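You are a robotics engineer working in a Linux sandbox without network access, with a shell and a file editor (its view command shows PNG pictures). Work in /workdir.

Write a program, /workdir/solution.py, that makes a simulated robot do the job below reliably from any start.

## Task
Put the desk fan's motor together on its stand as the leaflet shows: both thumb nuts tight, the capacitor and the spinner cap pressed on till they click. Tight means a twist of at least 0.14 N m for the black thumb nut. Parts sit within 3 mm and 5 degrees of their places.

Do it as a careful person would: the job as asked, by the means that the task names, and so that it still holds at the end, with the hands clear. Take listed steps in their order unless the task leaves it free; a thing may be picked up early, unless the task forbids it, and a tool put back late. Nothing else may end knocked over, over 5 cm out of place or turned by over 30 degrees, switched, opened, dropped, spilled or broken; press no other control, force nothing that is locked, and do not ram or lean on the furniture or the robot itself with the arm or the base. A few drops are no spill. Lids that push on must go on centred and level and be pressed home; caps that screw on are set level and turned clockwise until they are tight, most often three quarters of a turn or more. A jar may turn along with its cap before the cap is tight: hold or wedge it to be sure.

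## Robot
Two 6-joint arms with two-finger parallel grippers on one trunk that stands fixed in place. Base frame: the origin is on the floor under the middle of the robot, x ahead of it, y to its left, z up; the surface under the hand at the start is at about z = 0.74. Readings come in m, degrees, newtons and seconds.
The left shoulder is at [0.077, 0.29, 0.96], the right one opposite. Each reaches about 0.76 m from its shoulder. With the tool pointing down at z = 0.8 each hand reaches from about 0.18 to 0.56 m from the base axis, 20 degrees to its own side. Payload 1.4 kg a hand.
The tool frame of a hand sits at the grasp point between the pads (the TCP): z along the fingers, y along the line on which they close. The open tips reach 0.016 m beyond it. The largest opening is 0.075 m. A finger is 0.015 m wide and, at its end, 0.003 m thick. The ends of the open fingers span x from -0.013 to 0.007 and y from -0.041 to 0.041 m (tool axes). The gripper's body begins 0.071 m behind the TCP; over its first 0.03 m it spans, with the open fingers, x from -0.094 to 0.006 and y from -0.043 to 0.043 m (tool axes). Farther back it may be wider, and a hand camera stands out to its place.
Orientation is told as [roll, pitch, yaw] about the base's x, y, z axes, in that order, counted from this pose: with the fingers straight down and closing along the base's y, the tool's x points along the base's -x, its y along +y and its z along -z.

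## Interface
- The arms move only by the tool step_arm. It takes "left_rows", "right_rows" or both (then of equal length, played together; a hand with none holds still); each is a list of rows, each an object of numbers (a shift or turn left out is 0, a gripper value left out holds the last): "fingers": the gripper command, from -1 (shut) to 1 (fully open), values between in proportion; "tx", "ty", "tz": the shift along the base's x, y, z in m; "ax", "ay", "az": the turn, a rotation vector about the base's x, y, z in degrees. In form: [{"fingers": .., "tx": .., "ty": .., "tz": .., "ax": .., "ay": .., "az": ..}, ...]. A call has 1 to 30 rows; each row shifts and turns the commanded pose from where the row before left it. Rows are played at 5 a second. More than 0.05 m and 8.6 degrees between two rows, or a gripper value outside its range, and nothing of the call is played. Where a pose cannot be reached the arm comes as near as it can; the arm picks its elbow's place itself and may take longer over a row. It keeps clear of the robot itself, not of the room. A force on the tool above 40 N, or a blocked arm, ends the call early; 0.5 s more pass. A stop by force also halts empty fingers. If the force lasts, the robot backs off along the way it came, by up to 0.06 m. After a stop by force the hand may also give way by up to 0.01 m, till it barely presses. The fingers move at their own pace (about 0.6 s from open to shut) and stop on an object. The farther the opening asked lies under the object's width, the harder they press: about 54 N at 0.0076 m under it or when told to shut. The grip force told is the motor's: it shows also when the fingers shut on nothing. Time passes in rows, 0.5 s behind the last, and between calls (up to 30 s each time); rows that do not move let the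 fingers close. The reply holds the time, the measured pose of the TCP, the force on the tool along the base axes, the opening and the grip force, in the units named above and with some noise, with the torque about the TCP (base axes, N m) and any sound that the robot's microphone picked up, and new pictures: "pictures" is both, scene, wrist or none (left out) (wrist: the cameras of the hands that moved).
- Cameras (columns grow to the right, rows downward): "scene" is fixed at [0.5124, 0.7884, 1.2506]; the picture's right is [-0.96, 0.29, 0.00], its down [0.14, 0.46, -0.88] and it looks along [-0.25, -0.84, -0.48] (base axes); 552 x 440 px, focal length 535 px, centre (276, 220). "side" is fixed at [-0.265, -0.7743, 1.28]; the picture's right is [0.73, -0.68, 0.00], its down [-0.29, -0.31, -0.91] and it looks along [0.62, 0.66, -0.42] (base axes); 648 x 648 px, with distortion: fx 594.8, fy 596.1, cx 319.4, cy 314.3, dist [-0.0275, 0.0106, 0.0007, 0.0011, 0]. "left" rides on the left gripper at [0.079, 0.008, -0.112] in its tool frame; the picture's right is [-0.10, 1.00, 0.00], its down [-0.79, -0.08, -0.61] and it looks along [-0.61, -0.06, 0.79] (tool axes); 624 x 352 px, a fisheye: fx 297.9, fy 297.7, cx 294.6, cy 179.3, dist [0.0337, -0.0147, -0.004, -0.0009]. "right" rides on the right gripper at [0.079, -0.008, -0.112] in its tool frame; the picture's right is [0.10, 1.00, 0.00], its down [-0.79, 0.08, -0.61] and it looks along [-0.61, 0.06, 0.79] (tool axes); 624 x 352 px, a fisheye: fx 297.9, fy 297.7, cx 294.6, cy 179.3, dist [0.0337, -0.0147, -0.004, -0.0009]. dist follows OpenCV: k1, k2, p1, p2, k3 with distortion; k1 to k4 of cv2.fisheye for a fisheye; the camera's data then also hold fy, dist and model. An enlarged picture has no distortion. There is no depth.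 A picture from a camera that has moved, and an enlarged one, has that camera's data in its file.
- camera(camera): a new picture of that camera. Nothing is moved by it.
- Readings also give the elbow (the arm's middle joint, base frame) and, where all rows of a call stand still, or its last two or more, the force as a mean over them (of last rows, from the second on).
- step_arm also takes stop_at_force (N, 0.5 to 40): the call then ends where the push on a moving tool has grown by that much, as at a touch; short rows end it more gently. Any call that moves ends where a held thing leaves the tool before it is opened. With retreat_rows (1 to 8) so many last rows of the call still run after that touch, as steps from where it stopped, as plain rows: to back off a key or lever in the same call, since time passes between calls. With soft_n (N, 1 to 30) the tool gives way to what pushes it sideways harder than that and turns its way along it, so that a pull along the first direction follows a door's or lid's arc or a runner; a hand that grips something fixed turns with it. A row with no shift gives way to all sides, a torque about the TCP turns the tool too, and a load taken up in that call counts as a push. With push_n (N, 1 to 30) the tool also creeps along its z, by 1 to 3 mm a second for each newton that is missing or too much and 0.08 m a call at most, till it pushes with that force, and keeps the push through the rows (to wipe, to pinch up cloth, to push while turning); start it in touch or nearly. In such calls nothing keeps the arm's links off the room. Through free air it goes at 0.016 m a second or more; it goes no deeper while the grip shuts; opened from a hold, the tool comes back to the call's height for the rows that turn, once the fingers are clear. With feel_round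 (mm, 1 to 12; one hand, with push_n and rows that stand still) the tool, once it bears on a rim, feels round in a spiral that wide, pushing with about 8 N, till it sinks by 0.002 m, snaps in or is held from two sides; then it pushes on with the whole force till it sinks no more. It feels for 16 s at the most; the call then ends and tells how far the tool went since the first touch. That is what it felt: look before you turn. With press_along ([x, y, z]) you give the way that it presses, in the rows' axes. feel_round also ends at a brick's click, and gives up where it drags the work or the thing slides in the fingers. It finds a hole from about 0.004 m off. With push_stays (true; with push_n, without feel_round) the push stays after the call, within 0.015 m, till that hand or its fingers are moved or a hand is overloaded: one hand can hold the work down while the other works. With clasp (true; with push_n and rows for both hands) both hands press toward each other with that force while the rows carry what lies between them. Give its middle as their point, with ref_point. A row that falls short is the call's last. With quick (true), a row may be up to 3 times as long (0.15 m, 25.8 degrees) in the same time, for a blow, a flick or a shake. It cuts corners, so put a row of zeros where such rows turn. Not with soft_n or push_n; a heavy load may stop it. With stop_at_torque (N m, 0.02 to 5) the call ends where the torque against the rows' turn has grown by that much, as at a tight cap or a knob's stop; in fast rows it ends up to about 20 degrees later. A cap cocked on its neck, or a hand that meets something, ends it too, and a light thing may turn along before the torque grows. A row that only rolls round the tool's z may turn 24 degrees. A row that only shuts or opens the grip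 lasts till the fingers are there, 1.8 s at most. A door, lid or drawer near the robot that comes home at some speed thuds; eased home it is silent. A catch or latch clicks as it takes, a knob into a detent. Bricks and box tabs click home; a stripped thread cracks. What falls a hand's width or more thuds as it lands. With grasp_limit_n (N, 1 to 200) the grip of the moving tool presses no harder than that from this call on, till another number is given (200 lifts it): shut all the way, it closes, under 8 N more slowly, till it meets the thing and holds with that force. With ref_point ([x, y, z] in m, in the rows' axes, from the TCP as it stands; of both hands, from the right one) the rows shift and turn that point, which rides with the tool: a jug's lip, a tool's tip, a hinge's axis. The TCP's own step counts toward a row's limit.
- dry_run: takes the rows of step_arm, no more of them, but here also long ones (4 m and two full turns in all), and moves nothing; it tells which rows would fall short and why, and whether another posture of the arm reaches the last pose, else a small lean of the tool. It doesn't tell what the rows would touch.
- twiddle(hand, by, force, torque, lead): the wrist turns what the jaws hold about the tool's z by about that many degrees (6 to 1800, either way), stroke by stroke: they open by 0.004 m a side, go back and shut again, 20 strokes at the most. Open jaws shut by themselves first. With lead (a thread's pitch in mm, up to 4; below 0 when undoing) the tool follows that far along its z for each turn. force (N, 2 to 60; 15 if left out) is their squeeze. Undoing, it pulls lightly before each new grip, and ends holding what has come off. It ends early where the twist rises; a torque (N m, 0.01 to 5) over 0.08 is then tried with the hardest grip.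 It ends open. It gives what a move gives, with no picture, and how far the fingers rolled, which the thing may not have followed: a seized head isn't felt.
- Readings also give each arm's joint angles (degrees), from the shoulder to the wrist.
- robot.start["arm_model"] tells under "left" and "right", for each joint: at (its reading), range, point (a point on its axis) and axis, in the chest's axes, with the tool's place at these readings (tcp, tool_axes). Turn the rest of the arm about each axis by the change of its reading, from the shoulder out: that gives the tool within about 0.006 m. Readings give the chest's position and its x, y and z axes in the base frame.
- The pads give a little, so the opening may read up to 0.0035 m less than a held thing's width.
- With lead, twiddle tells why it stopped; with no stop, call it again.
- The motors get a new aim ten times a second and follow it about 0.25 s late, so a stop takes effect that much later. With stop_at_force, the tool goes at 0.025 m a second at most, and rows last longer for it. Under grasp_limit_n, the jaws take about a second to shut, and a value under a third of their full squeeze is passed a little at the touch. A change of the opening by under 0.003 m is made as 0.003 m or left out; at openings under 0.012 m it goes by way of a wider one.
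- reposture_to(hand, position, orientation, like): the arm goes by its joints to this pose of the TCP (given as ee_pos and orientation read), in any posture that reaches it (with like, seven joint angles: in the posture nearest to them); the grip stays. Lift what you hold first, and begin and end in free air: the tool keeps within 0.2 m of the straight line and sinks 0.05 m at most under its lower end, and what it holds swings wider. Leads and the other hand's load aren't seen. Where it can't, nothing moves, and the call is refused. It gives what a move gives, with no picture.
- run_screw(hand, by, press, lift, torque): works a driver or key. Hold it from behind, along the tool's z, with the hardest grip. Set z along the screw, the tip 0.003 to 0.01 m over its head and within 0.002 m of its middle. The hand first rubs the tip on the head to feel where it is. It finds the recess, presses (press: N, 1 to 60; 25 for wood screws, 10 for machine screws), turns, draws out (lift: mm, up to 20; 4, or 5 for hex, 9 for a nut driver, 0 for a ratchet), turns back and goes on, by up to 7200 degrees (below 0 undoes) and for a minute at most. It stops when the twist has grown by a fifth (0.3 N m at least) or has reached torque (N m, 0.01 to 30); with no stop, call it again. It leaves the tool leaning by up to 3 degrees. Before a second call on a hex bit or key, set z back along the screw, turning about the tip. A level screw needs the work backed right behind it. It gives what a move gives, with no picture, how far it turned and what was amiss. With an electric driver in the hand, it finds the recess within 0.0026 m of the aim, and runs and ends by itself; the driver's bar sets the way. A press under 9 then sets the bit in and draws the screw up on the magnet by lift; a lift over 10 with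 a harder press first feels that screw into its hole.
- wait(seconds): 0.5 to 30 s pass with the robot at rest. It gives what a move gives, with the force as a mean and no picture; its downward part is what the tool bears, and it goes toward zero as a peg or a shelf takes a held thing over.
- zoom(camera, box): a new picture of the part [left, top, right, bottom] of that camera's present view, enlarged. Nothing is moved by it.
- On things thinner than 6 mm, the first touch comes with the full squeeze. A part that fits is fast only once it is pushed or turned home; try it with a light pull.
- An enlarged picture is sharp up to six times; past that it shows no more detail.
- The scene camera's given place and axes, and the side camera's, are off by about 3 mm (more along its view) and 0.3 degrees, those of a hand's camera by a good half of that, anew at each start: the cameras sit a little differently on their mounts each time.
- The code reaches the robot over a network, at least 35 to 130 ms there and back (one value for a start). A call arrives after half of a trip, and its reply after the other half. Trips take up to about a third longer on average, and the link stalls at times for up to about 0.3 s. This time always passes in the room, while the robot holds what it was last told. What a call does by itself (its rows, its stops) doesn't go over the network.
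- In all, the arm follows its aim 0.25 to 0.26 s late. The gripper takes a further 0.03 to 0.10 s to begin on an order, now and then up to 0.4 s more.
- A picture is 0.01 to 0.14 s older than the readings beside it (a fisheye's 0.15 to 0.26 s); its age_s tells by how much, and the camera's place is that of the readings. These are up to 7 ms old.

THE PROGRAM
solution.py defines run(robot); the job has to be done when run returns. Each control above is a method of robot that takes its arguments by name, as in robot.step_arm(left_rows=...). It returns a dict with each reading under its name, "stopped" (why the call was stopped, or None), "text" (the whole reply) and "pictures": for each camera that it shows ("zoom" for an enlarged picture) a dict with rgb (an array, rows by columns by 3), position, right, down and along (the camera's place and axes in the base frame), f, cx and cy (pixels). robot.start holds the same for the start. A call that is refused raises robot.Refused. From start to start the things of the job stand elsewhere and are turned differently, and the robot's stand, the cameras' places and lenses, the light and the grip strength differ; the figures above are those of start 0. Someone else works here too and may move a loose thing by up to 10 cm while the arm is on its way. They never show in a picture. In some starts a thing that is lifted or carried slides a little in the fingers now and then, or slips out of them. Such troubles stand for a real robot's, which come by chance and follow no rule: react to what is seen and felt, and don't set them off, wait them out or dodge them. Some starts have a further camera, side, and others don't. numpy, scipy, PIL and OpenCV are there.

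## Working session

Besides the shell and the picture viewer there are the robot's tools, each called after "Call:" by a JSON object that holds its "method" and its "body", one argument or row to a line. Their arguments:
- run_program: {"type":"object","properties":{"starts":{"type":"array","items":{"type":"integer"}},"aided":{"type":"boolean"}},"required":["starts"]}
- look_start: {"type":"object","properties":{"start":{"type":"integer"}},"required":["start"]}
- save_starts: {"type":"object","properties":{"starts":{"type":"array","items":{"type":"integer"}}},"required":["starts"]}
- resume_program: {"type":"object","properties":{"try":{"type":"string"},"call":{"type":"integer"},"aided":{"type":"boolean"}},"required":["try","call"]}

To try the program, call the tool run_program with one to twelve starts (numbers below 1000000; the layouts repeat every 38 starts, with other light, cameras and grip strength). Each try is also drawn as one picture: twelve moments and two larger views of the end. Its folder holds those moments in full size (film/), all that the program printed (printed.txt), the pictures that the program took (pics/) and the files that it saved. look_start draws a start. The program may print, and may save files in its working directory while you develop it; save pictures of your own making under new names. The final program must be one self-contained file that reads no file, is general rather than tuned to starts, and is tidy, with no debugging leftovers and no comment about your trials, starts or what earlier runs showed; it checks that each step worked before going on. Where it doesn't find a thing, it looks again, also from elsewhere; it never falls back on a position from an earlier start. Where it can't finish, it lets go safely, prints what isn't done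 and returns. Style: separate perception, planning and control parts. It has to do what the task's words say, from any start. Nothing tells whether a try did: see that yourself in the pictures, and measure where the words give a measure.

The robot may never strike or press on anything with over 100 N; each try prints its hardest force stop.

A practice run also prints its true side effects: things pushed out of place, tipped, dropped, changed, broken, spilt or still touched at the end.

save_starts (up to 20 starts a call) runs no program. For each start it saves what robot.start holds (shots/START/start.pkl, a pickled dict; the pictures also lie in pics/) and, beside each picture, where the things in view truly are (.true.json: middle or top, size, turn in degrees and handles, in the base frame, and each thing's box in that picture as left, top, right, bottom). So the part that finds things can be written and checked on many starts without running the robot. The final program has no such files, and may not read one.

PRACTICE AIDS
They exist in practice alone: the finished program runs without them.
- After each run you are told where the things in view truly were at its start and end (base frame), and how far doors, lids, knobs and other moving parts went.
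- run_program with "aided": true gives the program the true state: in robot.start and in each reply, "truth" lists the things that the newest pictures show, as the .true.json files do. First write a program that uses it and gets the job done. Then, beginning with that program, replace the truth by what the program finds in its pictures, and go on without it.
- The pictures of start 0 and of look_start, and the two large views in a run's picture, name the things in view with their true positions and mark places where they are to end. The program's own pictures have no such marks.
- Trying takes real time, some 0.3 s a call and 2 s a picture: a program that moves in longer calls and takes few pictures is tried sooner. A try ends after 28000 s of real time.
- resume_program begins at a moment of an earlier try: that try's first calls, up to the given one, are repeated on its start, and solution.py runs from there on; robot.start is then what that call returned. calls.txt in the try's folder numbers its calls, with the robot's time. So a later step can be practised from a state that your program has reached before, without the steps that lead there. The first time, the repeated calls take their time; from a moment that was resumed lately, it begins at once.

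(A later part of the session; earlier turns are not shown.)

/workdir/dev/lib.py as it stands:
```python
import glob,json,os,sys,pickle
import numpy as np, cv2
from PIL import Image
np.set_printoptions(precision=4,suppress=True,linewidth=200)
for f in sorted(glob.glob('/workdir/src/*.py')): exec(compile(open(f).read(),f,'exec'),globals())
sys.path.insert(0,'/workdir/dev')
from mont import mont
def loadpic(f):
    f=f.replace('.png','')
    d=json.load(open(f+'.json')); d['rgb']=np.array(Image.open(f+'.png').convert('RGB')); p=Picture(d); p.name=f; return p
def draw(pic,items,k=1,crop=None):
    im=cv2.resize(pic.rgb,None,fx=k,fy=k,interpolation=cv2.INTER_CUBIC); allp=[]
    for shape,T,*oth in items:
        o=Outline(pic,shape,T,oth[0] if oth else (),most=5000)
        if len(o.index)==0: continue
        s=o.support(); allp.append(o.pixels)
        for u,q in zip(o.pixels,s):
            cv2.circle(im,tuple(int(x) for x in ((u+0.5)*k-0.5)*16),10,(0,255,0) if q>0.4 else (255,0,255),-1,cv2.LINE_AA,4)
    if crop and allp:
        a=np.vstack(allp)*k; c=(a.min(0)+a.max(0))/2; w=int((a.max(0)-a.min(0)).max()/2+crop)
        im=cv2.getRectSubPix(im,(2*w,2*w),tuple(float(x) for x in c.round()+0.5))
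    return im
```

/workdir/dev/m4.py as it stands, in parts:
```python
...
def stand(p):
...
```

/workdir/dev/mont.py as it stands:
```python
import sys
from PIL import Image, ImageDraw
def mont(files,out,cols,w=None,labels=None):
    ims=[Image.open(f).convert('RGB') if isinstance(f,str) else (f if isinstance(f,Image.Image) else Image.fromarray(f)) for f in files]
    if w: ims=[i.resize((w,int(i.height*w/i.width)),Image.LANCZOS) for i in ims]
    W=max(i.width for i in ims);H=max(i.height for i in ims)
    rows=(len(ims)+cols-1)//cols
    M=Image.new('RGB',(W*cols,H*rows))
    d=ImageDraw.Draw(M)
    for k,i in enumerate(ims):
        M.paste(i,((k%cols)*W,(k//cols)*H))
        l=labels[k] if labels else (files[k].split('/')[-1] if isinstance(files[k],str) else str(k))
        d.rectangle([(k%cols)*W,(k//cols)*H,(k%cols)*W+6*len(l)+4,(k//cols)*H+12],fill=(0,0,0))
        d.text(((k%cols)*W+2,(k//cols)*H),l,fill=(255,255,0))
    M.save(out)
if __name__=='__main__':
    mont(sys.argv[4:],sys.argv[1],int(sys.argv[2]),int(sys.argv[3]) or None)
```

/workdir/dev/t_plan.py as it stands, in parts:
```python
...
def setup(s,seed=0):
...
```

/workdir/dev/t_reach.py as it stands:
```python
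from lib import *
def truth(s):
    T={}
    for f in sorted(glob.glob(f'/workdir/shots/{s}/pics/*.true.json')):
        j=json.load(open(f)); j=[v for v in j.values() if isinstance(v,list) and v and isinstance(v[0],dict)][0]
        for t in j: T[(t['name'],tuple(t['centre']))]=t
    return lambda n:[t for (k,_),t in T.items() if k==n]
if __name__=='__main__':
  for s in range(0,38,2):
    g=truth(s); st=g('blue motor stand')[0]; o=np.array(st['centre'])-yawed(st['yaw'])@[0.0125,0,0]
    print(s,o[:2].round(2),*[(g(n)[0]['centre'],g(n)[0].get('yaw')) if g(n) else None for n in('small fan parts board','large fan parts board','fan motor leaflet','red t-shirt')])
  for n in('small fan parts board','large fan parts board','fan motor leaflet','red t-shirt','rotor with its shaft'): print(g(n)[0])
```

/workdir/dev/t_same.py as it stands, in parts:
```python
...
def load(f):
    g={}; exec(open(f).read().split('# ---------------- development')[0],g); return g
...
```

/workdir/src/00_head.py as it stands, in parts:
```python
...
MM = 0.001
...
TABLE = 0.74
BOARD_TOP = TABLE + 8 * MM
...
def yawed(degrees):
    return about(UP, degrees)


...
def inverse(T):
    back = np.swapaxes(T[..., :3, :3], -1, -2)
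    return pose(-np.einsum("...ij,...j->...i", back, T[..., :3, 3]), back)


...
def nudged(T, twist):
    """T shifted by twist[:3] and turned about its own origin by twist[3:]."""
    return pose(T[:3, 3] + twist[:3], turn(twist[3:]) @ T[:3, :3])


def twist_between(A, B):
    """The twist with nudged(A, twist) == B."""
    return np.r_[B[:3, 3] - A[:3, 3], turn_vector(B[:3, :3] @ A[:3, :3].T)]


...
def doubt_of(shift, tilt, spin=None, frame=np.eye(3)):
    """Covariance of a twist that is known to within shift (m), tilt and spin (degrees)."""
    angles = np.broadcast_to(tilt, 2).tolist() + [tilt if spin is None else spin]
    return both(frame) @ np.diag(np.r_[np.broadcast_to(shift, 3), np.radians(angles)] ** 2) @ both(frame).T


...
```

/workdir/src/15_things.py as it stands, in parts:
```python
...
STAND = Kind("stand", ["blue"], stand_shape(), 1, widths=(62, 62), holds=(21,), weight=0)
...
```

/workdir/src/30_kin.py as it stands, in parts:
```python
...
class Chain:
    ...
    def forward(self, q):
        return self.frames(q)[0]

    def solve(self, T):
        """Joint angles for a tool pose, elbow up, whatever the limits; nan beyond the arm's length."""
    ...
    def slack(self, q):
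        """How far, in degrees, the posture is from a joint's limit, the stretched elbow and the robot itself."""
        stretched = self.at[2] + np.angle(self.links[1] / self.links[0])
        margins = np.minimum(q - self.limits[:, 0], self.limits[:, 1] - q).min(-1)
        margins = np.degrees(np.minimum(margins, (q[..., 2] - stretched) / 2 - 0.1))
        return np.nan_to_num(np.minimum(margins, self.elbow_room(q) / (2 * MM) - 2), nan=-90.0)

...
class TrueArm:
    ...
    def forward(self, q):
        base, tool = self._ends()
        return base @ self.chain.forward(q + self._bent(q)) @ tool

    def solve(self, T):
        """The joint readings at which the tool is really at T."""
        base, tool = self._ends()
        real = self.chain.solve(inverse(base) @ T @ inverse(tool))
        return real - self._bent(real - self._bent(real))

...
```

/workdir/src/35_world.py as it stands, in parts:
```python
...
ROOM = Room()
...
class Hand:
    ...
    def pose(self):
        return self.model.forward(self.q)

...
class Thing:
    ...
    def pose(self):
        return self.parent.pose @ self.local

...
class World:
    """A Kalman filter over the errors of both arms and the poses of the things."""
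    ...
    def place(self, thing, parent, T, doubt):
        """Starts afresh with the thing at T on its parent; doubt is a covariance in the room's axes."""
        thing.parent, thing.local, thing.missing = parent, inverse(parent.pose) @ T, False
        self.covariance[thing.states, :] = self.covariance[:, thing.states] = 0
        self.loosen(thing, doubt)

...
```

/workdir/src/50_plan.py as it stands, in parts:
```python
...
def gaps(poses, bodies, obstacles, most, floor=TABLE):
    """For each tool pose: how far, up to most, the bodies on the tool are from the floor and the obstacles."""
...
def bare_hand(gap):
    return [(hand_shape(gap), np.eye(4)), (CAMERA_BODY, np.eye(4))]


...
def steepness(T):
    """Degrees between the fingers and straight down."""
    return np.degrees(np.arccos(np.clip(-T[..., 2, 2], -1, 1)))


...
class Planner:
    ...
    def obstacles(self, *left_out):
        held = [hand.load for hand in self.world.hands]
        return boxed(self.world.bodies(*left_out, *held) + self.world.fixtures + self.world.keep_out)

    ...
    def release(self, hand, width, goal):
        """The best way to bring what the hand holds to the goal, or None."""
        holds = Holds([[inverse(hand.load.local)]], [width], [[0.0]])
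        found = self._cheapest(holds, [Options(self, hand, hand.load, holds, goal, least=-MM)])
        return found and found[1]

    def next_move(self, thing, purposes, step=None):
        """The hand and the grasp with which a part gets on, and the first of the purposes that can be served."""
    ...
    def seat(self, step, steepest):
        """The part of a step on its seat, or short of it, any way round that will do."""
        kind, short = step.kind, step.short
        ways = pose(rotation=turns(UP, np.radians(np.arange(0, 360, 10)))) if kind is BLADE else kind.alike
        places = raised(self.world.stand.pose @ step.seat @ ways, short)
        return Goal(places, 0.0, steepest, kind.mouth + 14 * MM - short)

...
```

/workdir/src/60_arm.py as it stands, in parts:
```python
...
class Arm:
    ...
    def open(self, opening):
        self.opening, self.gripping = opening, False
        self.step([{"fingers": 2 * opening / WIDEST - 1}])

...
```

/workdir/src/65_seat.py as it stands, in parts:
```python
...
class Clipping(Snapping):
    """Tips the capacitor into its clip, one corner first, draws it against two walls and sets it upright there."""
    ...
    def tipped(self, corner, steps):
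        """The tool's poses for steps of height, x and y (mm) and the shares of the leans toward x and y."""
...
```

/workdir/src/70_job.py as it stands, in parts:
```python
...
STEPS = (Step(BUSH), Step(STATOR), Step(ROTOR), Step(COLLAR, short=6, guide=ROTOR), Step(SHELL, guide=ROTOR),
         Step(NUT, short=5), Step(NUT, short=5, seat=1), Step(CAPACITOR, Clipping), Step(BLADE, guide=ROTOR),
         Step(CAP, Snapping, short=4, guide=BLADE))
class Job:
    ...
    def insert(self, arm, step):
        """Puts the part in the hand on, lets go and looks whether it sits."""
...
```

View /tmp/m.png

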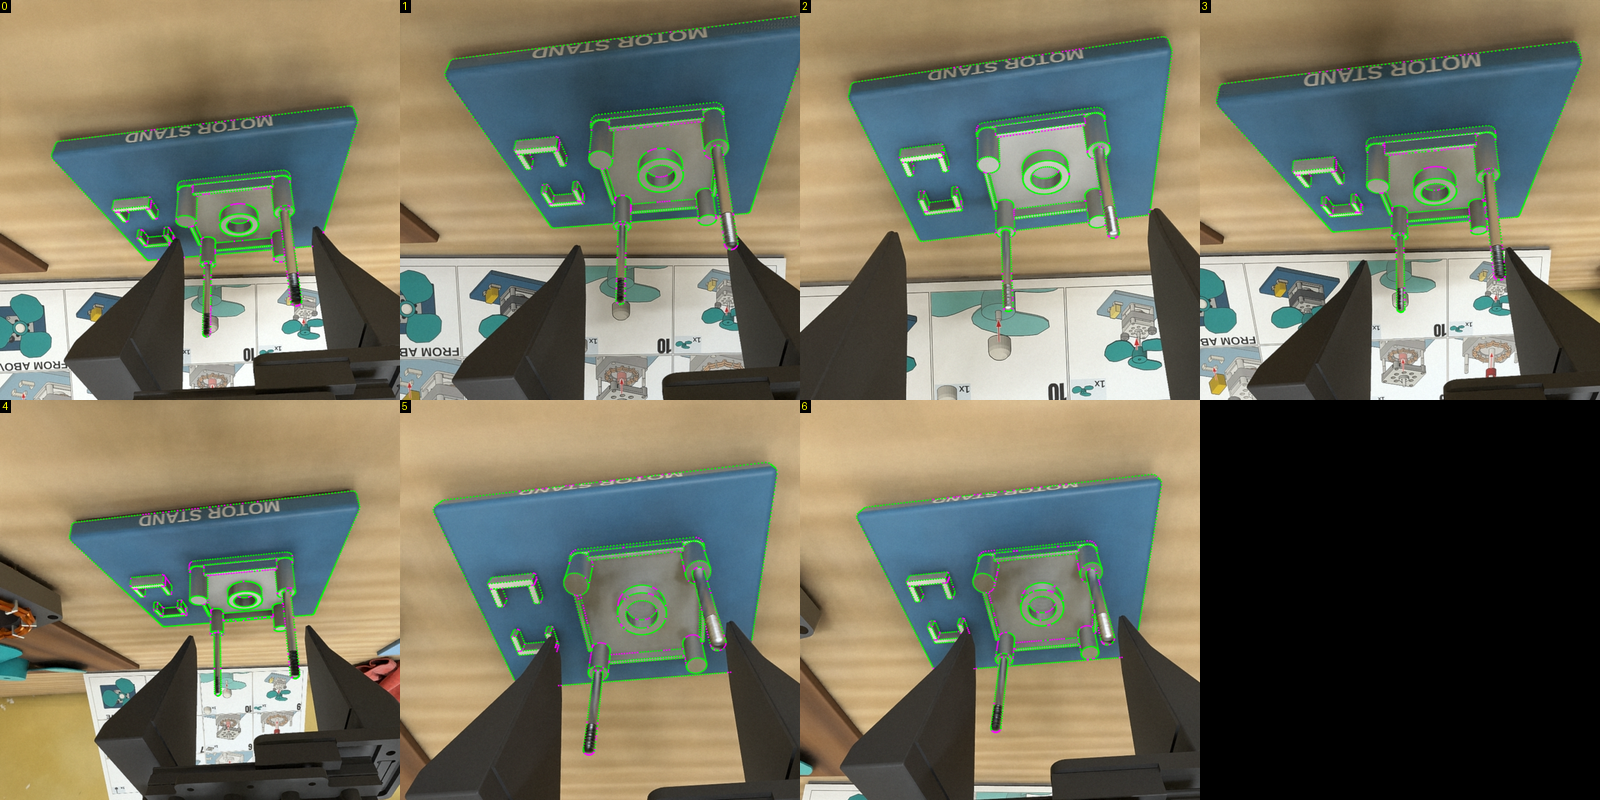

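```bash
cd /workdir; cat > dev/t_rest.py <<'E'
import sys,re; sys.path.insert(0,'/workdir/dev')
from lib import *
st=pickle.load(open('/workdir/shots/0/start.pkl','rb'))
rows=[]
for run in sorted(glob.glob('/workdir/runs/038_start*')+glob.glob('/workdir/runs/041_start*')+glob.glob('/workdir/runs/046_start*')):
    s=int(run.split('start')[1]); w=World(pickle.load(open(f'/workdir/shots/{s%38}/start.pkl','rb')))
    fs=sorted(glob.glob(run+'/pics/*.json'),key=lambda f:int(os.path.basename(f).split('_')[0])); fs=[f for f in fs if not os.path.basename(f).startswith('000')]
    calls=[l.split() for l in open(run+'/calls.txt')]; pc=[i for i,c in enumerate(calls) if c[-1] in('camera','zoom')]
    if len(pc)!=len(fs): print('skip',run,len(pc),len(fs)); continue
    D=[json.load(open(f)) for f in fs]; out=[]
    for k in range(len(pc)-1):
        i=pc[k]
        if i and calls[i-1][-1]=='step_arm' and pc[k+1]==i+1:
            P=[pose(d['position'],Rotation.from_matrix(np.array([d['right'],d['down'],d['along']]).T).as_matrix()) for d in D[k:k+2]]
            tw=twist_between(*P)
            if np.linalg.norm(tw[:3])<0.03:
                h=min(w.hands,key=lambda h:np.linalg.norm(h.base-P[0][:3,3])); q=h.chain.solve(P[0]@inverse(h.told_mount))
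                out.append((np.linalg.norm(tw[:3])*1000,np.degrees(np.linalg.norm(tw[3:])),float(calls[i][1])-float(calls[i-1][1]),float(calls[i-1][1])-float(calls[i-2][1]),np.degrees(q[2]),i+1,D[k]['age_s']))
    o=np.array(out); rows.append(o); top=o[np.argsort(-o[:,0])[:3]]
    print(run[-12:],'n',len(o),'trip %.2f age %.2f'%(np.median(o[:,2]),o[:,6].mean()),'drift mm 50/90/max',np.percentile(o[:,0],[50,90,100]).round(2),'top',[(round(t[0],1),'call %d'%t[5],'dur %.1f q2 %.0f'%(t[3],t[4])) for t in top])
E
python3 dev/t_rest.py 2>&1 | sed 's/np.float64//g' | cut -c1-220
```

```text
038_start380 n 48 trip 0.20 age 0.21 drift mm 50/90/max [0.1  0.3  0.41] top [((0.4), 'call 596', 'dur 8.6 q2 95'), ((0.4), 'call 111', 'dur 2.9 q2 93'), ((0.3), 'call 57', 'dur 6.5 q2 131')]
038_start381 n 49 trip 0.10 age 0.23 drift mm 50/90/max [0.14 0.25 0.37] top [((0.4), 'call 181', 'dur 4.1 q2 139'), ((0.4), 'call 763', 'dur 2.2 q2 113'), ((0.3), 'call 817', 'dur 1.7 q2 95')]
038_start382 n 47 trip 0.10 age 0.23 drift mm 50/90/max [0.1  0.37 0.73] top [((0.7), 'call 547', 'dur 2.2 q2 104'), ((0.6), 'call 91', 'dur 2.3 q2 129'), ((0.5), 'call 176', 'dur 2.3 q2 131')]
038_start383 n 48 trip 0.20 age 0.22 drift mm 50/90/max [0.12 0.23 0.42] top [((0.4), 'call 642', 'dur 6.7 q2 130'), ((0.3), 'call 218', 'dur 2.3 q2 99'), ((0.3), 'call 660', 'dur 4.2 q2 69')]
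038_start387 n 49 trip 0.10 age 0.20 drift mm 50/90/max [0.1  0.28 0.58] top [((0.6), 'call 197', 'dur 2.0 q2 130'), ((0.5), 'call 36', 'dur 4.6 q2 89'), ((0.3), 'call 720', 'dur 2.7 q2 74')]
038_start388 n 47 trip 0.20 age 0.20 drift mm 50/90/max [0.1  0.28 0.51] top [((0.5), 'call 487', 'dur 8.9 q2 77'), ((0.4), 'call 749', 'dur 2.1 q2 99'), ((0.4), 'call 46', 'dur 3.7 q2 79')]
038_start389 n 49 trip 0.10 age 0.22 drift mm 50/90/max [0.1  0.4  0.91] top [((0.9), 'call 90', 'dur 4.6 q2 72'), ((0.8), 'call 628', 'dur 2.8 q2 119'), ((0.6), 'call 194', 'dur 1.9 q2 131')]
038_start391 n 43 trip 0.10 age 0.22 drift mm 50/90/max [0.1  0.41 0.51] top [((0.5), 'call 707', 'dur 3.0 q2 141'), ((0.5), 'call 59', 'dur 5.3 q2 94'), ((0.5), 'call 649', 'dur 2.0 q2 73')]
038_start403 n 44 trip 0.10 age 0.21 drift mm 50/90/max [0.1  0.32 0.87] top [((0.9), 'call 189', 'dur 6.3 q2 57'), ((0.6), 'call 138', 'dur 5.9 q2 49'), ((0.5), 'call 314', 'dur 2.0 q2 86')]
038_start408 n 57 trip 0.10 age 0.18 drift mm 50/90/max [0.14 0.45 2.04] top [((2.0), 'call 821', 'dur 4.2 q2 22'), ((1.0), 'call 1015', 'dur 1.5 q2 nan'), ((0.5), 'call 208', 'dur 2.2 q2 94')]
038_start409 n 60 trip 0.10 age 0.19 drift mm 50/90/max [0.1  0.33 0.58] top [((0.6), 'call 214', 'dur 2.3 q2 105'), ((0.4), 'call 397', 'dur 5.0 q2 122'), ((0.4), 'call 628', 'dur 1.6 q2 nan')]
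038_start416 n 53 trip 0.10 age 0.22 drift mm 50/90/max [0.1  0.31 0.78] top [((0.8), 'call 115', 'dur 4.3 q2 79'), ((0.5), 'call 220', 'dur 2.2 q2 124'), ((0.4), 'call 105', 'dur 2.4 q2 123')]
041_start423 n 65 trip 0.10 age 0.21 drift mm 50/90/max [0.1  0.28 0.46] top [((0.5), 'call 201', 'dur 4.1 q2 138'), ((0.4), 'call 107', 'dur 1.2 q2 106'), ((0.4), 'call 148', 'dur 2.5 q2 86')]
041_start424 n 61 trip 0.10 age 0.21 drift mm 50/90/max [0.1  0.32 0.51] top [((0.5), 'call 881', 'dur 2.4 q2 107'), ((0.5), 'call 309', 'dur 2.9 q2 103'), ((0.5), 'call 522', 'dur 6.5 q2 132')]
041_start428 n 70 trip 0.10 age 0.18 drift mm 50/90/max [0.1  0.35 0.52] top [((0.5), 'call 775', 'dur 2.2 q2 86'), ((0.5), 'call 805', 'dur 6.1 q2 48'), ((0.4), 'call 747', 'dur 5.2 q2 60')]
041_start430 n 56 trip 0.10 age 0.20 drift mm 50/90/max [0.14 0.28 0.46] top [((0.5), 'call 593', 'dur 4.0 q2 67'), ((0.4), 'call 537', 'dur 4.4 q2 143'), ((0.4), 'call 173', 'dur 1.8 q2 140')]
041_start431 n 143 trip 0.10 age 0.22 drift mm 50/90/max [0.1  0.3  1.35] top [((1.3), 'call 706', 'dur 3.9 q2 50'), ((1.0), 'call 508', 'dur 3.2 q2 58'), ((0.8), 'call 413', 'dur 4.7 q2 52')]
041_start432 n 56 trip 0.10 age 0.19 drift mm 50/90/max [0.1  0.32 0.65] top [((0.6), 'call 209', 'dur 6.8 q2 65'), ((0.4), 'call 196', 'dur 9.5 q2 121'), ((0.4), 'call 560', 'dur 3.3 q2 105')]
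041_start433 n 57 trip 0.10 age 0.20 drift mm 50/90/max [0.14 0.3  0.51] top [((0.5), 'call 413', 'dur 1.4 q2 68'), ((0.4), 'call 654', 'dur 4.8 q2 133'), ((0.4), 'call 210', 'dur 2.2 q2 126')]
041_start434 n 62 trip 0.20 age 0.20 drift mm 50/90/max [0.12 0.29 0.37] top [((0.4), 'call 221', 'dur 2.7 q2 112'), ((0.4), 'call 660', 'dur 5.0 q2 110'), ((0.4), 'call 678', 'dur 4.6 q2 80')]
041_start435 n 62 trip 0.10 age 0.21 drift mm 50/90/max [0.1  0.32 0.62] top [((0.6), 'call 838', 'dur 3.2 q2 70'), ((0.4), 'call 185', 'dur 2.2 q2 133'), ((0.4), 'call 125', 'dur 2.2 q2 97')]
041_start436 n 59 trip 0.10 age 0.20 drift mm 50/90/max [0.14 0.3  0.5 ] top [((0.5), 'call 681', 'dur 4.9 q2 106'), ((0.5), 'call 263', 'dur 2.5 q2 105'), ((0.4), 'call 139', 'dur 1.5 q2 78')]
041_start437 n 60 trip 0.20 age 0.21 drift mm 50/90/max [0.1  0.36 0.83] top [((0.8), 'call 769', 'dur 7.2 q2 47'), ((0.5), 'call 57', 'dur 4.8 q2 78'), ((0.4), 'call 460', 'dur 6.1 q2 137')]
041_start442 n 53 trip 0.10 age 0.22 drift mm 50/90/max [0.14 0.29 0.41] top [((0.4), 'call 586', 'dur 3.1 q2 137'), ((0.3), 'call 149', 'dur 1.8 q2 131'), ((0.3), 'call 665', 'dur 2.2 q2 88')]
046_start497 n 50 trip 0.10 age 0.18 drift mm 50/90/max [0.14 0.22 0.36] top [((0.4), 'call 600', 'dur 5.9 q2 129'), ((0.4), 'call 619', 'dur 4.9 q2 83'), ((0.3), 'call 642', 'dur 2.8 q2 69')]
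046_start502 n 50 trip 0.10 age 0.19 drift mm 50/90/max [0.1  0.23 0.41] top [((0.4), 'call 571', 'dur 1.3 q2 45'), ((0.3), 'call 153', 'dur 3.8 q2 142'), ((0.3), 'call 55', 'dur 4.7 q2 79')]
046_start509 n 53 trip 0.10 age 0.19 drift mm 50/90/max [0.1  0.24 0.73] top [((0.7), 'call 535', 'dur 1.4 q2 59'), ((0.4), 'call 196', 'dur 1.9 q2 139'), ((0.3), 'call 10', 'dur 7.1 q2 115')]
046_start515 n 53 trip 0.10 age 0.24 drift mm 50/90/max [0.1  0.31 0.46] top [((0.5), 'call 216', 'dur 2.0 q2 131'), ((0.4), 'call 33', 'dur 9.6 q2 69'), ((0.4), 'call 771', 'dur 5.6 q2 111')]
046_start516 n 6 trip 0.10 age 0.18 drift mm 50/90/max [0.14 1.54 2.77] top [((2.8), 'call 33', 'dur 2.1 q2 48'), ((0.3), 'call 71', 'dur 6.1 q2 46'), ((0.1), 'call 16', 'dur 2.2 q2 72')]
046_start519 n 46 trip 0.10 age 0.19 drift mm 50/90/max [0.1  0.32 0.79] top [((0.8), 'call 130', 'dur 4.4 q2 69'), ((0.6), 'call 42', 'dur 7.9 q2 97'), ((0.6), 'call 11', 'dur 9.9 q2 107')]
046_start520 n 43 trip 0.20 age 0.21 drift mm 50/90/max [0.1  0.24 0.42] top [((0.4), 'call 496', 'dur 2.5 q2 112'), ((0.4), 'call 155', 'dur 2.3 q2 140'), ((0.3), 'call 451', 'dur 6.1 q2 139')]
046_start521 n 46 trip 0.10 age 0.24 drift mm 50/90/max [0.1  0.27 0.36] top [((0.4), 'call 639', 'dur 2.9 q2 92'), ((0.4), 'call 590', 'dur 5.1 q2 125'), ((0.4), 'call 681', 'dur 4.6 q2 58')]
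046_start524 n 49 trip 0.10 age 0.21 drift mm 50/90/max [0.1  0.2  0.37] top [((0.4), 'call 189', 'dur 1.8 q2 135'), ((0.3), 'call 101', 'dur 2.8 q2 109'), ((0.3), 'call 566', 'dur 3.8 q2 90')]
046_start526 n 54 trip 0.10 age 0.19 drift mm 50/90/max [0.12 0.32 0.82] top [((0.8), 'call 409', 'dur 4.8 q2 56'), ((0.8), 'call 382', 'dur 1.5 q2 24'), ((0.4), 'call 691', 'dur 4.0 q2 70')]
046_start528 n 48 trip 0.20 age 0.20 drift mm 50/90/max [0.12 0.28 0.47] top [((0.5), 'call 181', 'dur 3.7 q2 140'), ((0.3), 'call 149', 'dur 2.1 q2 141'), ((0.3), 'call 68', 'dur 2.5 q2 135')]
046_start531 n 49 trip 0.10 age 0.19 drift mm 50/90/max [0.1  0.26 0.4 ] top [((0.4), 'call 166', 'dur 2.2 q2 141'), ((0.4), 'call 687', 'dur 1.4 q2 104'), ((0.4), 'call 58', 'dur 5.3 q2 72')]
```

```bash
cd /workdir; cat > dev/t_clip.py <<'E'
import sys; sys.path.insert(0,'/workdir/dev')
from t_plan import *
class A: pass
def scene(s,xy,yaw,cap,cyaw,seed=0):
    w=setup(s); Rz=yawed(yaw); T=pose(np.r_[xy,0.783]-Rz@STAND.shape.centre,Rz); T[2,3]=TABLE; w.stand.local=T
    for th,step in list(zip(w.parts,STEPS))[:7]:
        w.place(th,w.stand,w.stand.pose@step.seat,doubt_of(.001,1)); th.fitted=True
    c=w.parts[7]; w.place(c,ROOM,pose((*cap,BOARD_TOP),yawed(cyaw)),doubt_of(.001,1))
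    P=Planner(w); P.random=np.random.default_rng(seed); return w,P,c
def corners(w,P,hand,c,hold,width,noise=None):
    keep=c.parent,c.local; c.parent,c.local=hand,inverse(hold if noise is None else nudged(hold,noise)); hand.load=c; hand.gap=width-0.002; hand.width=width
    rel=P.release(hand,width,P.seat(STEPS[7],54)); out='norelease'
    if rel:
        arm=A(); arm.hand=hand; arm.planner=P; eyes=A(); eyes.world=w
        C=Clipping(arm,eyes,inverse(w.stand.pose)@rel.place,0,None); out=[]
        for corner in itertools.product((1,-1),repeat=2):
            poses=C.tipped(corner,C.DOWN+C.UPRIGHT); q=hand.model.solve(poses)
            out.append('%5.1f/%5.1f'%(gaps(poses,bare_hand(hand.gap),P.obstacles(),5*MM).min()/MM,hand.chain.slack(q).min()))
        out=' '.join(out)+' ok %d q %s'%(len(C.corners()),np.degrees(hand.model.solve(rel.pose)).round())
    c.parent,c.local=keep; hand.load=None
    return out
if __name__=='__main__':
  for seed in range(4):
    w,P,c=scene(32,(0.384,0.005),7,(0.488,0.211),80,seed)
    hand,grasp,how=P.next_move(c,["seat","on its foot","seat at a slant"],STEPS[7])
    print(how,hand.side,'w',grasp.width,'steep %.0f'%steepness(grasp.pose),(grasp.hold[:3,3]*1000).round(1),grasp.hold[:3,:3].round(2).tolist())
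    rng=np.random.default_rng(seed)
    for k in range(3): print('   ',corners(w,P,hand,c,grasp.hold,grasp.width,None if k==0 else rng.normal(size=6)*np.r_[[0.0008]*3,[0.02]*3]))
E
cd dev; OMP_NUM_THREADS=1 python3 t_clip.py; cd ..; python3 - <<'E'
import sys; sys.path.insert(0,'/workdir/dev')
from lib import *
fs=sorted(glob.glob('/workdir/runs/046_start526/pics/*.png'),key=lambda f:int(os.path.basename(f).split('_')[0]))
w=World(pickle.load(open('/workdir/shots/526/start.pkl','rb'))); h=w.hands[0]
ims=[]
for f in fs[-16:]:
    p=loadpic(f); q=h.chain.solve(p.pose@inverse(h.told_mount)); print(os.path.basename(f), np.degrees(q).round(), h.chain.slack(q).round(1), (h.chain.forward(q)[:3,3]*1000).round())
    ims.append(p.rgb)
mont(ims[-12:],'/tmp/m.png',4,380)
E
```

```text
seat left w 0.036000000000000004 steep 0 [ 1.   0.  28.5] [[-1.0, 0.0, 0.0], [0.0, 1.0, 0.0], [0.0, 0.0, -1.0]]
      5.0/ 13.3   5.0/ 13.8   5.0/-90.0   5.0/-90.0 ok 2 q [34. 64. 52. 64. 90. 41.]
      5.0/ 13.8   4.9/ 14.3   5.0/-90.0   5.0/-90.0 ok 2 q [34. 63. 53. 63. 90. 42.]
      5.0/ 15.2   5.0/ 15.6   5.0/-90.0   5.0/-90.0 ok 2 q [34. 62. 56. 61. 89. 41.]
seat left w 0.036000000000000004 steep 0 [ 1.   0.  28.5] [[-1.0, 0.0, 0.0], [0.0, 1.0, 0.0], [0.0, 0.0, -1.0]]
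      5.0/ 13.3   5.0/ 13.8   5.0/-90.0   5.0/-90.0 ok 2 q [34. 64. 52. 64. 90. 41.]
      5.0/ 13.8   5.0/ 14.2   5.0/-90.0   5.0/-90.0 ok 2 q [34. 63. 53. 63. 88. 41.]
      4.9/ 13.3   4.7/ 13.7   5.0/-90.0   5.0/-90.0 ok 2 q [34. 64. 52. 64. 90. 42.]
seat left w 0.036000000000000004 steep 0 [ 1.   0.  28.5] [[-1.0, 0.0, 0.0], [0.0, 1.0, 0.0], [0.0, 0.0, -1.0]]
      5.0/ 13.3   5.0/ 13.8   5.0/-90.0   5.0/-90.0 ok 2 q [34. 64. 52. 64. 90. 41.]
      5.0/ 13.9   5.0/ 14.3   5.0/-90.0   5.0/-90.0 ok 2 q [33. 63. 53. 63. 87. 41.]
      5.0/ 12.9   5.0/ 13.3   5.0/-90.0   5.0/-90.0 ok 2 q [34. 64. 51. 65. 89. 41.]
seat left w 0.036000000000000004 steep 0 [ 1.   0.  28.5] [[-1.0, 0.0, 0.0], [0.0, 1.0, 0.0], [0.0, 0.0, -1.0]]
      5.0/ 13.3   5.0/ 13.8   5.0/-90.0   5.0/-90.0 ok 2 q [34. 64. 52. 64. 90. 41.]
      5.0/ 13.5   5.0/ 14.0   5.0/-90.0   5.0/-90.0 ok 2 q [34. 63. 52. 63. 90. 41.]
      4.4/  9.4   4.1/ 10.0   5.0/-90.0   5.0/-90.0 ok 2 q [35. 68. 44. 70. 93. 42.]
893_zoom.png [ 42.  61.  53.  65.  89. -41.] 13.9 [429.   4. 802.]
896_left.png [12. 54. 66. 59. 90.  2.] 20.4 [489. 210. 805.]
904_zoom.png [13. 55. 57. 67. 90. -1.] 16.0 [495. 204. 833.]
905_left.png [13. 55. 57. 67. 90. -1.] 16.0 [495. 204. 833.]
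907_zoom.png [12. 54. 66. 60. 90.  2.] 20.3 [483. 211. 804.]
915_zoom.png [12. 54. 65. 61. 90.  2.] 19.8 [486. 211. 806.]
917_zoom.png [ 42.  60.  55.  64.  90. -41.] 14.9 [428.   8. 801.]
918_zoom.png [ 42.  60.  55.  64.  90. -41.] 15.0 [428.   8. 801.]
921_left.png [12. 54. 66. 59. 91.  2.] 20.4 [486. 210. 804.]
928_zoom.png [ 22.  57.  57.  72.  98. -52.] 15.9 [489. 188. 830.]
929_left.png [ 22.  57.  57.  72.  98. -52.] 15.9 [488. 188. 830.]
931_zoom.png [11. 55. 65. 60. 90.  2.] 19.8 [486. 212. 803.]
936_zoom.png [12. 54. 66. 60. 90.  2.] 20.2 [485. 211. 804.]
938_zoom.png [ 42.  63.  50.  67.  91. -41.] 12.4 [430.   9. 803.]
939_zoom.png [ 42.  63.  50.  67.  91. -41.] 12.4 [430.   9. 803.]
942_left.png [11. 56. 63. 62. 90.  2.] 18.7 [486. 211. 804.]
```

```bash
cd /workdir; wc -l src/*.py; cat src/60_arm.py
```

```text
   145 src/00_head.py
   154 src/10_solid.py
   154 src/15_things.py
   203 src/20_fit.py
   102 src/25_find.py
   146 src/30_kin.py
   201 src/35_world.py
   281 src/40_eyes.py
   443 src/50_plan.py
   216 src/60_arm.py
   218 src/65_seat.py
   340 src/70_job.py
  2603 total
# ======================================================================================
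# Control
# ======================================================================================

STIFFNESS = np.array([80.0, 80.0, 80.0, 10.0, 10.0, 10.0])
STICKING = np.radians([0.19, 0.6, 0.33, 0.15, 0.26, 0.2])
HAIR, SCATTER = np.radians(0.06), np.radians(0.2)
LONGEST_ROW, WIDEST_TURN = 0.045, np.radians(7.8)


class Blocked(Setback):
    """An arm could not go where it was sent."""


class Arm:
    """Moves one arm. Its joints are springs (N m a radian) that stick, so the aim is kept ahead of each
    joint by what it sticks and by what it gives under the load. The aim itself cannot be read: it is
    reckoned from the rows and put right by how far the joints miss their goals in free air."""

    def __init__(self, robot, hand, planner):
        self.robot, self.hand, self.planner = robot, hand, planner
        self.aim, self.aim_doubt = hand.q.copy(), np.full(6, SCATTER ** 2)
        self.sticking = STICKING.copy()
        self.opening, self.gripping = WIDEST, False
        self.heard, self.moment = "", np.zeros(3)

    def take(self, reply, passed=()):
        """Takes in the readings of a reply; passed are the postures on the way there."""
        hand = self.hand
        q = hand.chain.solve(read_pose(reply, hand.side))
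        for motion in np.diff([hand.q, *passed, q], axis=0):
            hand.model.follow(motion)
        hand.q, hand.gap, self.moment = q, reply[hand.side + "_finger_gap"], np.array(reply[hand.side + "_moment"])
        self.heard += "".join(line for line in reply["text"].splitlines() if line.startswith("heard"))
        return reply

    def lose_aim(self):
        self.aim, self.aim_doubt = self.hand.q.copy(), np.full(6, np.radians(1) ** 2)

    def step(self, rows, passed=(), **options):
        return self.take(self.robot.step_arm(**{self.hand.side + "_rows": rows}, **options), passed)

    def _send(self, aims, passed=(), opening=None, quick=False):
        """Takes the aim through these postures, one a row."""
        poses, rows = self.hand.chain.forward(np.vstack([self.aim, *aims])), []
        for twist in map(twist_between, poses, poses[1:]):
            size = max(np.linalg.norm(twist[:3]) / 0.049, np.linalg.norm(twist[3:]) / np.radians(8.5))
            count = 1 + int(size / (3 if quick else 1))
            values = np.r_[twist[:3], np.degrees(twist[3:])] / count
            rows += [dict(zip(("tx", "ty", "tz", "ax", "ay", "az"), values.tolist())) for _ in range(count)]
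        rows.append({})
        if opening is not None:
            self.opening, rows[0]["fingers"] = opening, 2 * opening / WIDEST - 1
        options = {"quick": True} if quick else {}
        for first in range(0, len(rows), 30):
            reply = self.step(rows[first:first + 30], passed[first:first + 30][:-2], **options)
            if reply["stopped"] or "out of reach" in reply["text"]:
                self.lose_aim()
                raise Blocked("the arm was stopped")
        self.aim = aims[-1].copy()

    def _give(self, q, push=0.0):
        """How far the joints give when the tool bears its load and pushes: by a force, or so many newtons down."""
        load = self.hand.load
        T, points, axes = self.hand.chain.frames(q)
        point = carry(T @ load.local, load.shape.centre * UP) if load else carry(T, (0, 0, 0.016))
        force = (load.kind.weight if load else 0) * UP + (push if np.ndim(push) else -push * UP)
        return np.cross(axes, point - points) @ force / STIFFNESS

    def play(self, postures, opening=None, push=None, quick=False):
        """Goes through the postures, one a row; with a push (N, downward), it may be in touch."""
        hand = self.hand
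        at, way, aims = hand.q, np.zeros(6), []
        for q in postures:
            moves = np.abs(q - at) > HAIR
            way, at = np.where(moves, np.sign(q - at), way), np.where(moves, q, at)
            aims.append(q + way * self.sticking + self._give(q, 0 if push is None else push))
            aims[-1][0] += abs(way[0]) * (way[0] * hand.model.BACKLASH - hand.model.trail)
        goal = aims[-1] - way * self.sticking - self._give(postures[-1])
        self._send(aims, postures if len(postures) > 4 else (), opening, quick)
        if push is None:
            miss = goal - hand.q
            gain = np.maximum(self.aim_doubt / (self.aim_doubt + SCATTER ** 2), 1 - 2 * SCATTER / (np.abs(miss) + 1e-9))
            self.aim -= gain * miss
            self.aim_doubt = self.aim_doubt * (1 - np.abs(way) * gain) + (SCATTER / 5) ** 2
            sticking = self.sticking + 0.05 * way * np.clip(miss, -SCATTER, SCATTER)
            self.sticking = np.clip(sticking, 0.7 * STICKING, 1.4 * STICKING)

    def postures(self, poses):
        postures = self.hand.model.solve(np.asarray(poses))
        if np.any(self.hand.chain.slack(postures) < 0):
            raise Blocked("out of reach")
        return postures

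    def glide(self, T, step=10 * MM, **options):
        """Goes along the straight line to a pose of the tool."""
        start = self.hand.pose
        twist = twist_between(start, T)
        count = 1 + int(max(np.linalg.norm(twist[:3]) / step, np.linalg.norm(twist[3:]) / np.radians(4)))
        self.play(self.postures([nudged(start, twist * k / count) for k in range(1, count + 1)]), **options)

    def settle(self, T, tolerance, point=PAD, upright=0.7):
        """Corrects, ever less strictly, until the point (in the tool's frame) is where the pose T would have it.

        A miss in height counts by the share upright. Tells whether it got there."""
        stuck = 0
        for leniency in np.arange(1, 3.3, 0.3):
            start = carry(self.hand.pose, point)
            miss = np.linalg.norm((start - carry(T, point)) * (1, 1, upright))
            if miss < leniency * tolerance:
                return True
            self.glide(T)
            if miss > 2.5 * MM and np.linalg.norm(carry(self.hand.pose, point) - start) < 0.25 * miss:
                stuck, self.aim_doubt = stuck + 1, self.aim_doubt + SCATTER ** 2
            if stuck > 2:
                break
        return False

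    def travel(self, T, opening=None):
        """Goes to a pose of the tool on a way that is clear of everything."""
        hand = self.hand
        route = self.planner.route(hand, self.postures(T), max(hand.gap, opening or 0))
        if not route and opening and opening < hand.gap:
            self.open(opening)
            route = self.planner.route(hand, self.postures(T), opening)
        if not route:
            raise Blocked("no clear way")
        path, room = route
        poses = hand.chain.forward(path)
        twists = np.array(list(map(twist_between, poses, poses[1:])))
        pace = np.clip(0.2 + room[1:] / (1.5 * TRAVEL_MARGIN), 0.25, 1)
        rows = np.maximum(np.linalg.norm(twists[:, :3], axis=1) / LONGEST_ROW,
                          np.linalg.norm(twists[:, 3:], axis=1) / WIDEST_TURN) / pace
        clock = np.r_[0, np.cumsum(rows + 1e-6)]
        ticks = np.linspace(0, max(clock[-1] - 0.3, 0), 1 + int(np.ceil(clock[-1])))[1:].tolist() + [clock[-1]]
        self.play(np.array([np.interp(ticks, clock, joint) for joint in path.T]).T, opening)

    def rise(self, least=APPROACH, share=-np.inf):
        """Goes straight up till the hand and its load are clear of everything.

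        Where the first pull doesn't make this share of the way, it pulls no harder and gives False."""
        T, start = self.planner.above(self.hand, least), self.hand.pose[2, 3]
        for _ in range(3):
            self.glide(T, 15 * MM)
            if self.hand.pose[2, 3] > T[2, 3] - 5 * MM:
                break
            if self.hand.pose[2, 3] - start < share * max(T[2, 3] - start, MM):
                return False
        return True

    def haul(self, T):
        """Slides what the hand grips over the table to the tool's pose T; pulls harder where it stays behind."""
        start, force = self.hand.pose, np.zeros(3)
        twist = twist_between(start, T)
        count = 1 + int(max(np.linalg.norm(twist[:3]) / (20 * MM), np.linalg.norm(twist[3:]) / np.radians(15)))
        for share in [*np.arange(1, count + 1) / count, 1]:
            goal = nudged(start, share * twist)
            self.glide(goal, push=force)
            force += (goal - self.hand.pose)[:3, 3] * (1, 1, 0) / (10 * MM)
            if np.linalg.norm(force) > 14:
                raise Blocked("it does not slide")

    def press(self, q, newtons):
        """Pushes straight down from the posture q, by 3 N more with each row."""
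        aim = q + self._give(q, newtons)
        count = 1 + int(np.abs(aim - self.aim).max() / np.abs(self._give(q, 3) - self._give(q)).max())
        self._send(np.linspace(self.aim, aim, count + 1)[1:])

    def relax(self):
        """Takes the aim back to where the arm is, so that it neither bears nor presses."""
        self._send(np.linspace(self.aim, self.hand.q, 2 + int(np.abs(self.aim - self.hand.q).max() / 0.04))[1:])

    def open(self, opening):
        self.opening, self.gripping = opening, False
        self.step([{"fingers": 2 * opening / WIDEST - 1}])

    def shut(self, newtons):
        self.gripping = True
        self.step([{"fingers": -1.0}], grasp_limit_n=newtons)


class Crew:
    """The two arms, of which one works while the other keeps out of the way."""

    def __init__(self, robot, planner):
        self.planner, self.parked = planner, set()
        self.arms = [Arm(robot, hand, planner) for hand in planner.world.hands]

    def arm_of(self, hand):
        return next((arm for arm in self.arms if arm.hand is hand), None)

    def park(self, arm):
        if arm not in self.parked:
            side = np.sign(arm.hand.base[1])
            arm.travel(pose((0.27, 0.44 * side, 0.97), tool_rotation(20 * side)))
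            self.parked.add(arm)

    def use(self, hand):
        """The arm of this hand, with the other one out of its way."""
        for arm in self.arms:
            if arm.hand is not hand:
                self.park(arm)
        self.parked.discard(self.arm_of(hand))
        return self.arm_of(hand)

    def gaze(self, point, distance, sights, shunned=(), facing=None):
        """Turns a hand's camera to the point from another side than the sights so far, to which it adds the new one.

        Gives that hand, or None."""
        for hand in self.planner.hands_for(point):
            T = self.planner.view(hand, point, distance, [*sights, *shunned], facing)
            if T is not None:
                self.use(hand).travel(T)
                sights.append(unit(point - (hand.pose @ hand.mount)[:3, 3]))
                return hand
        return None
```

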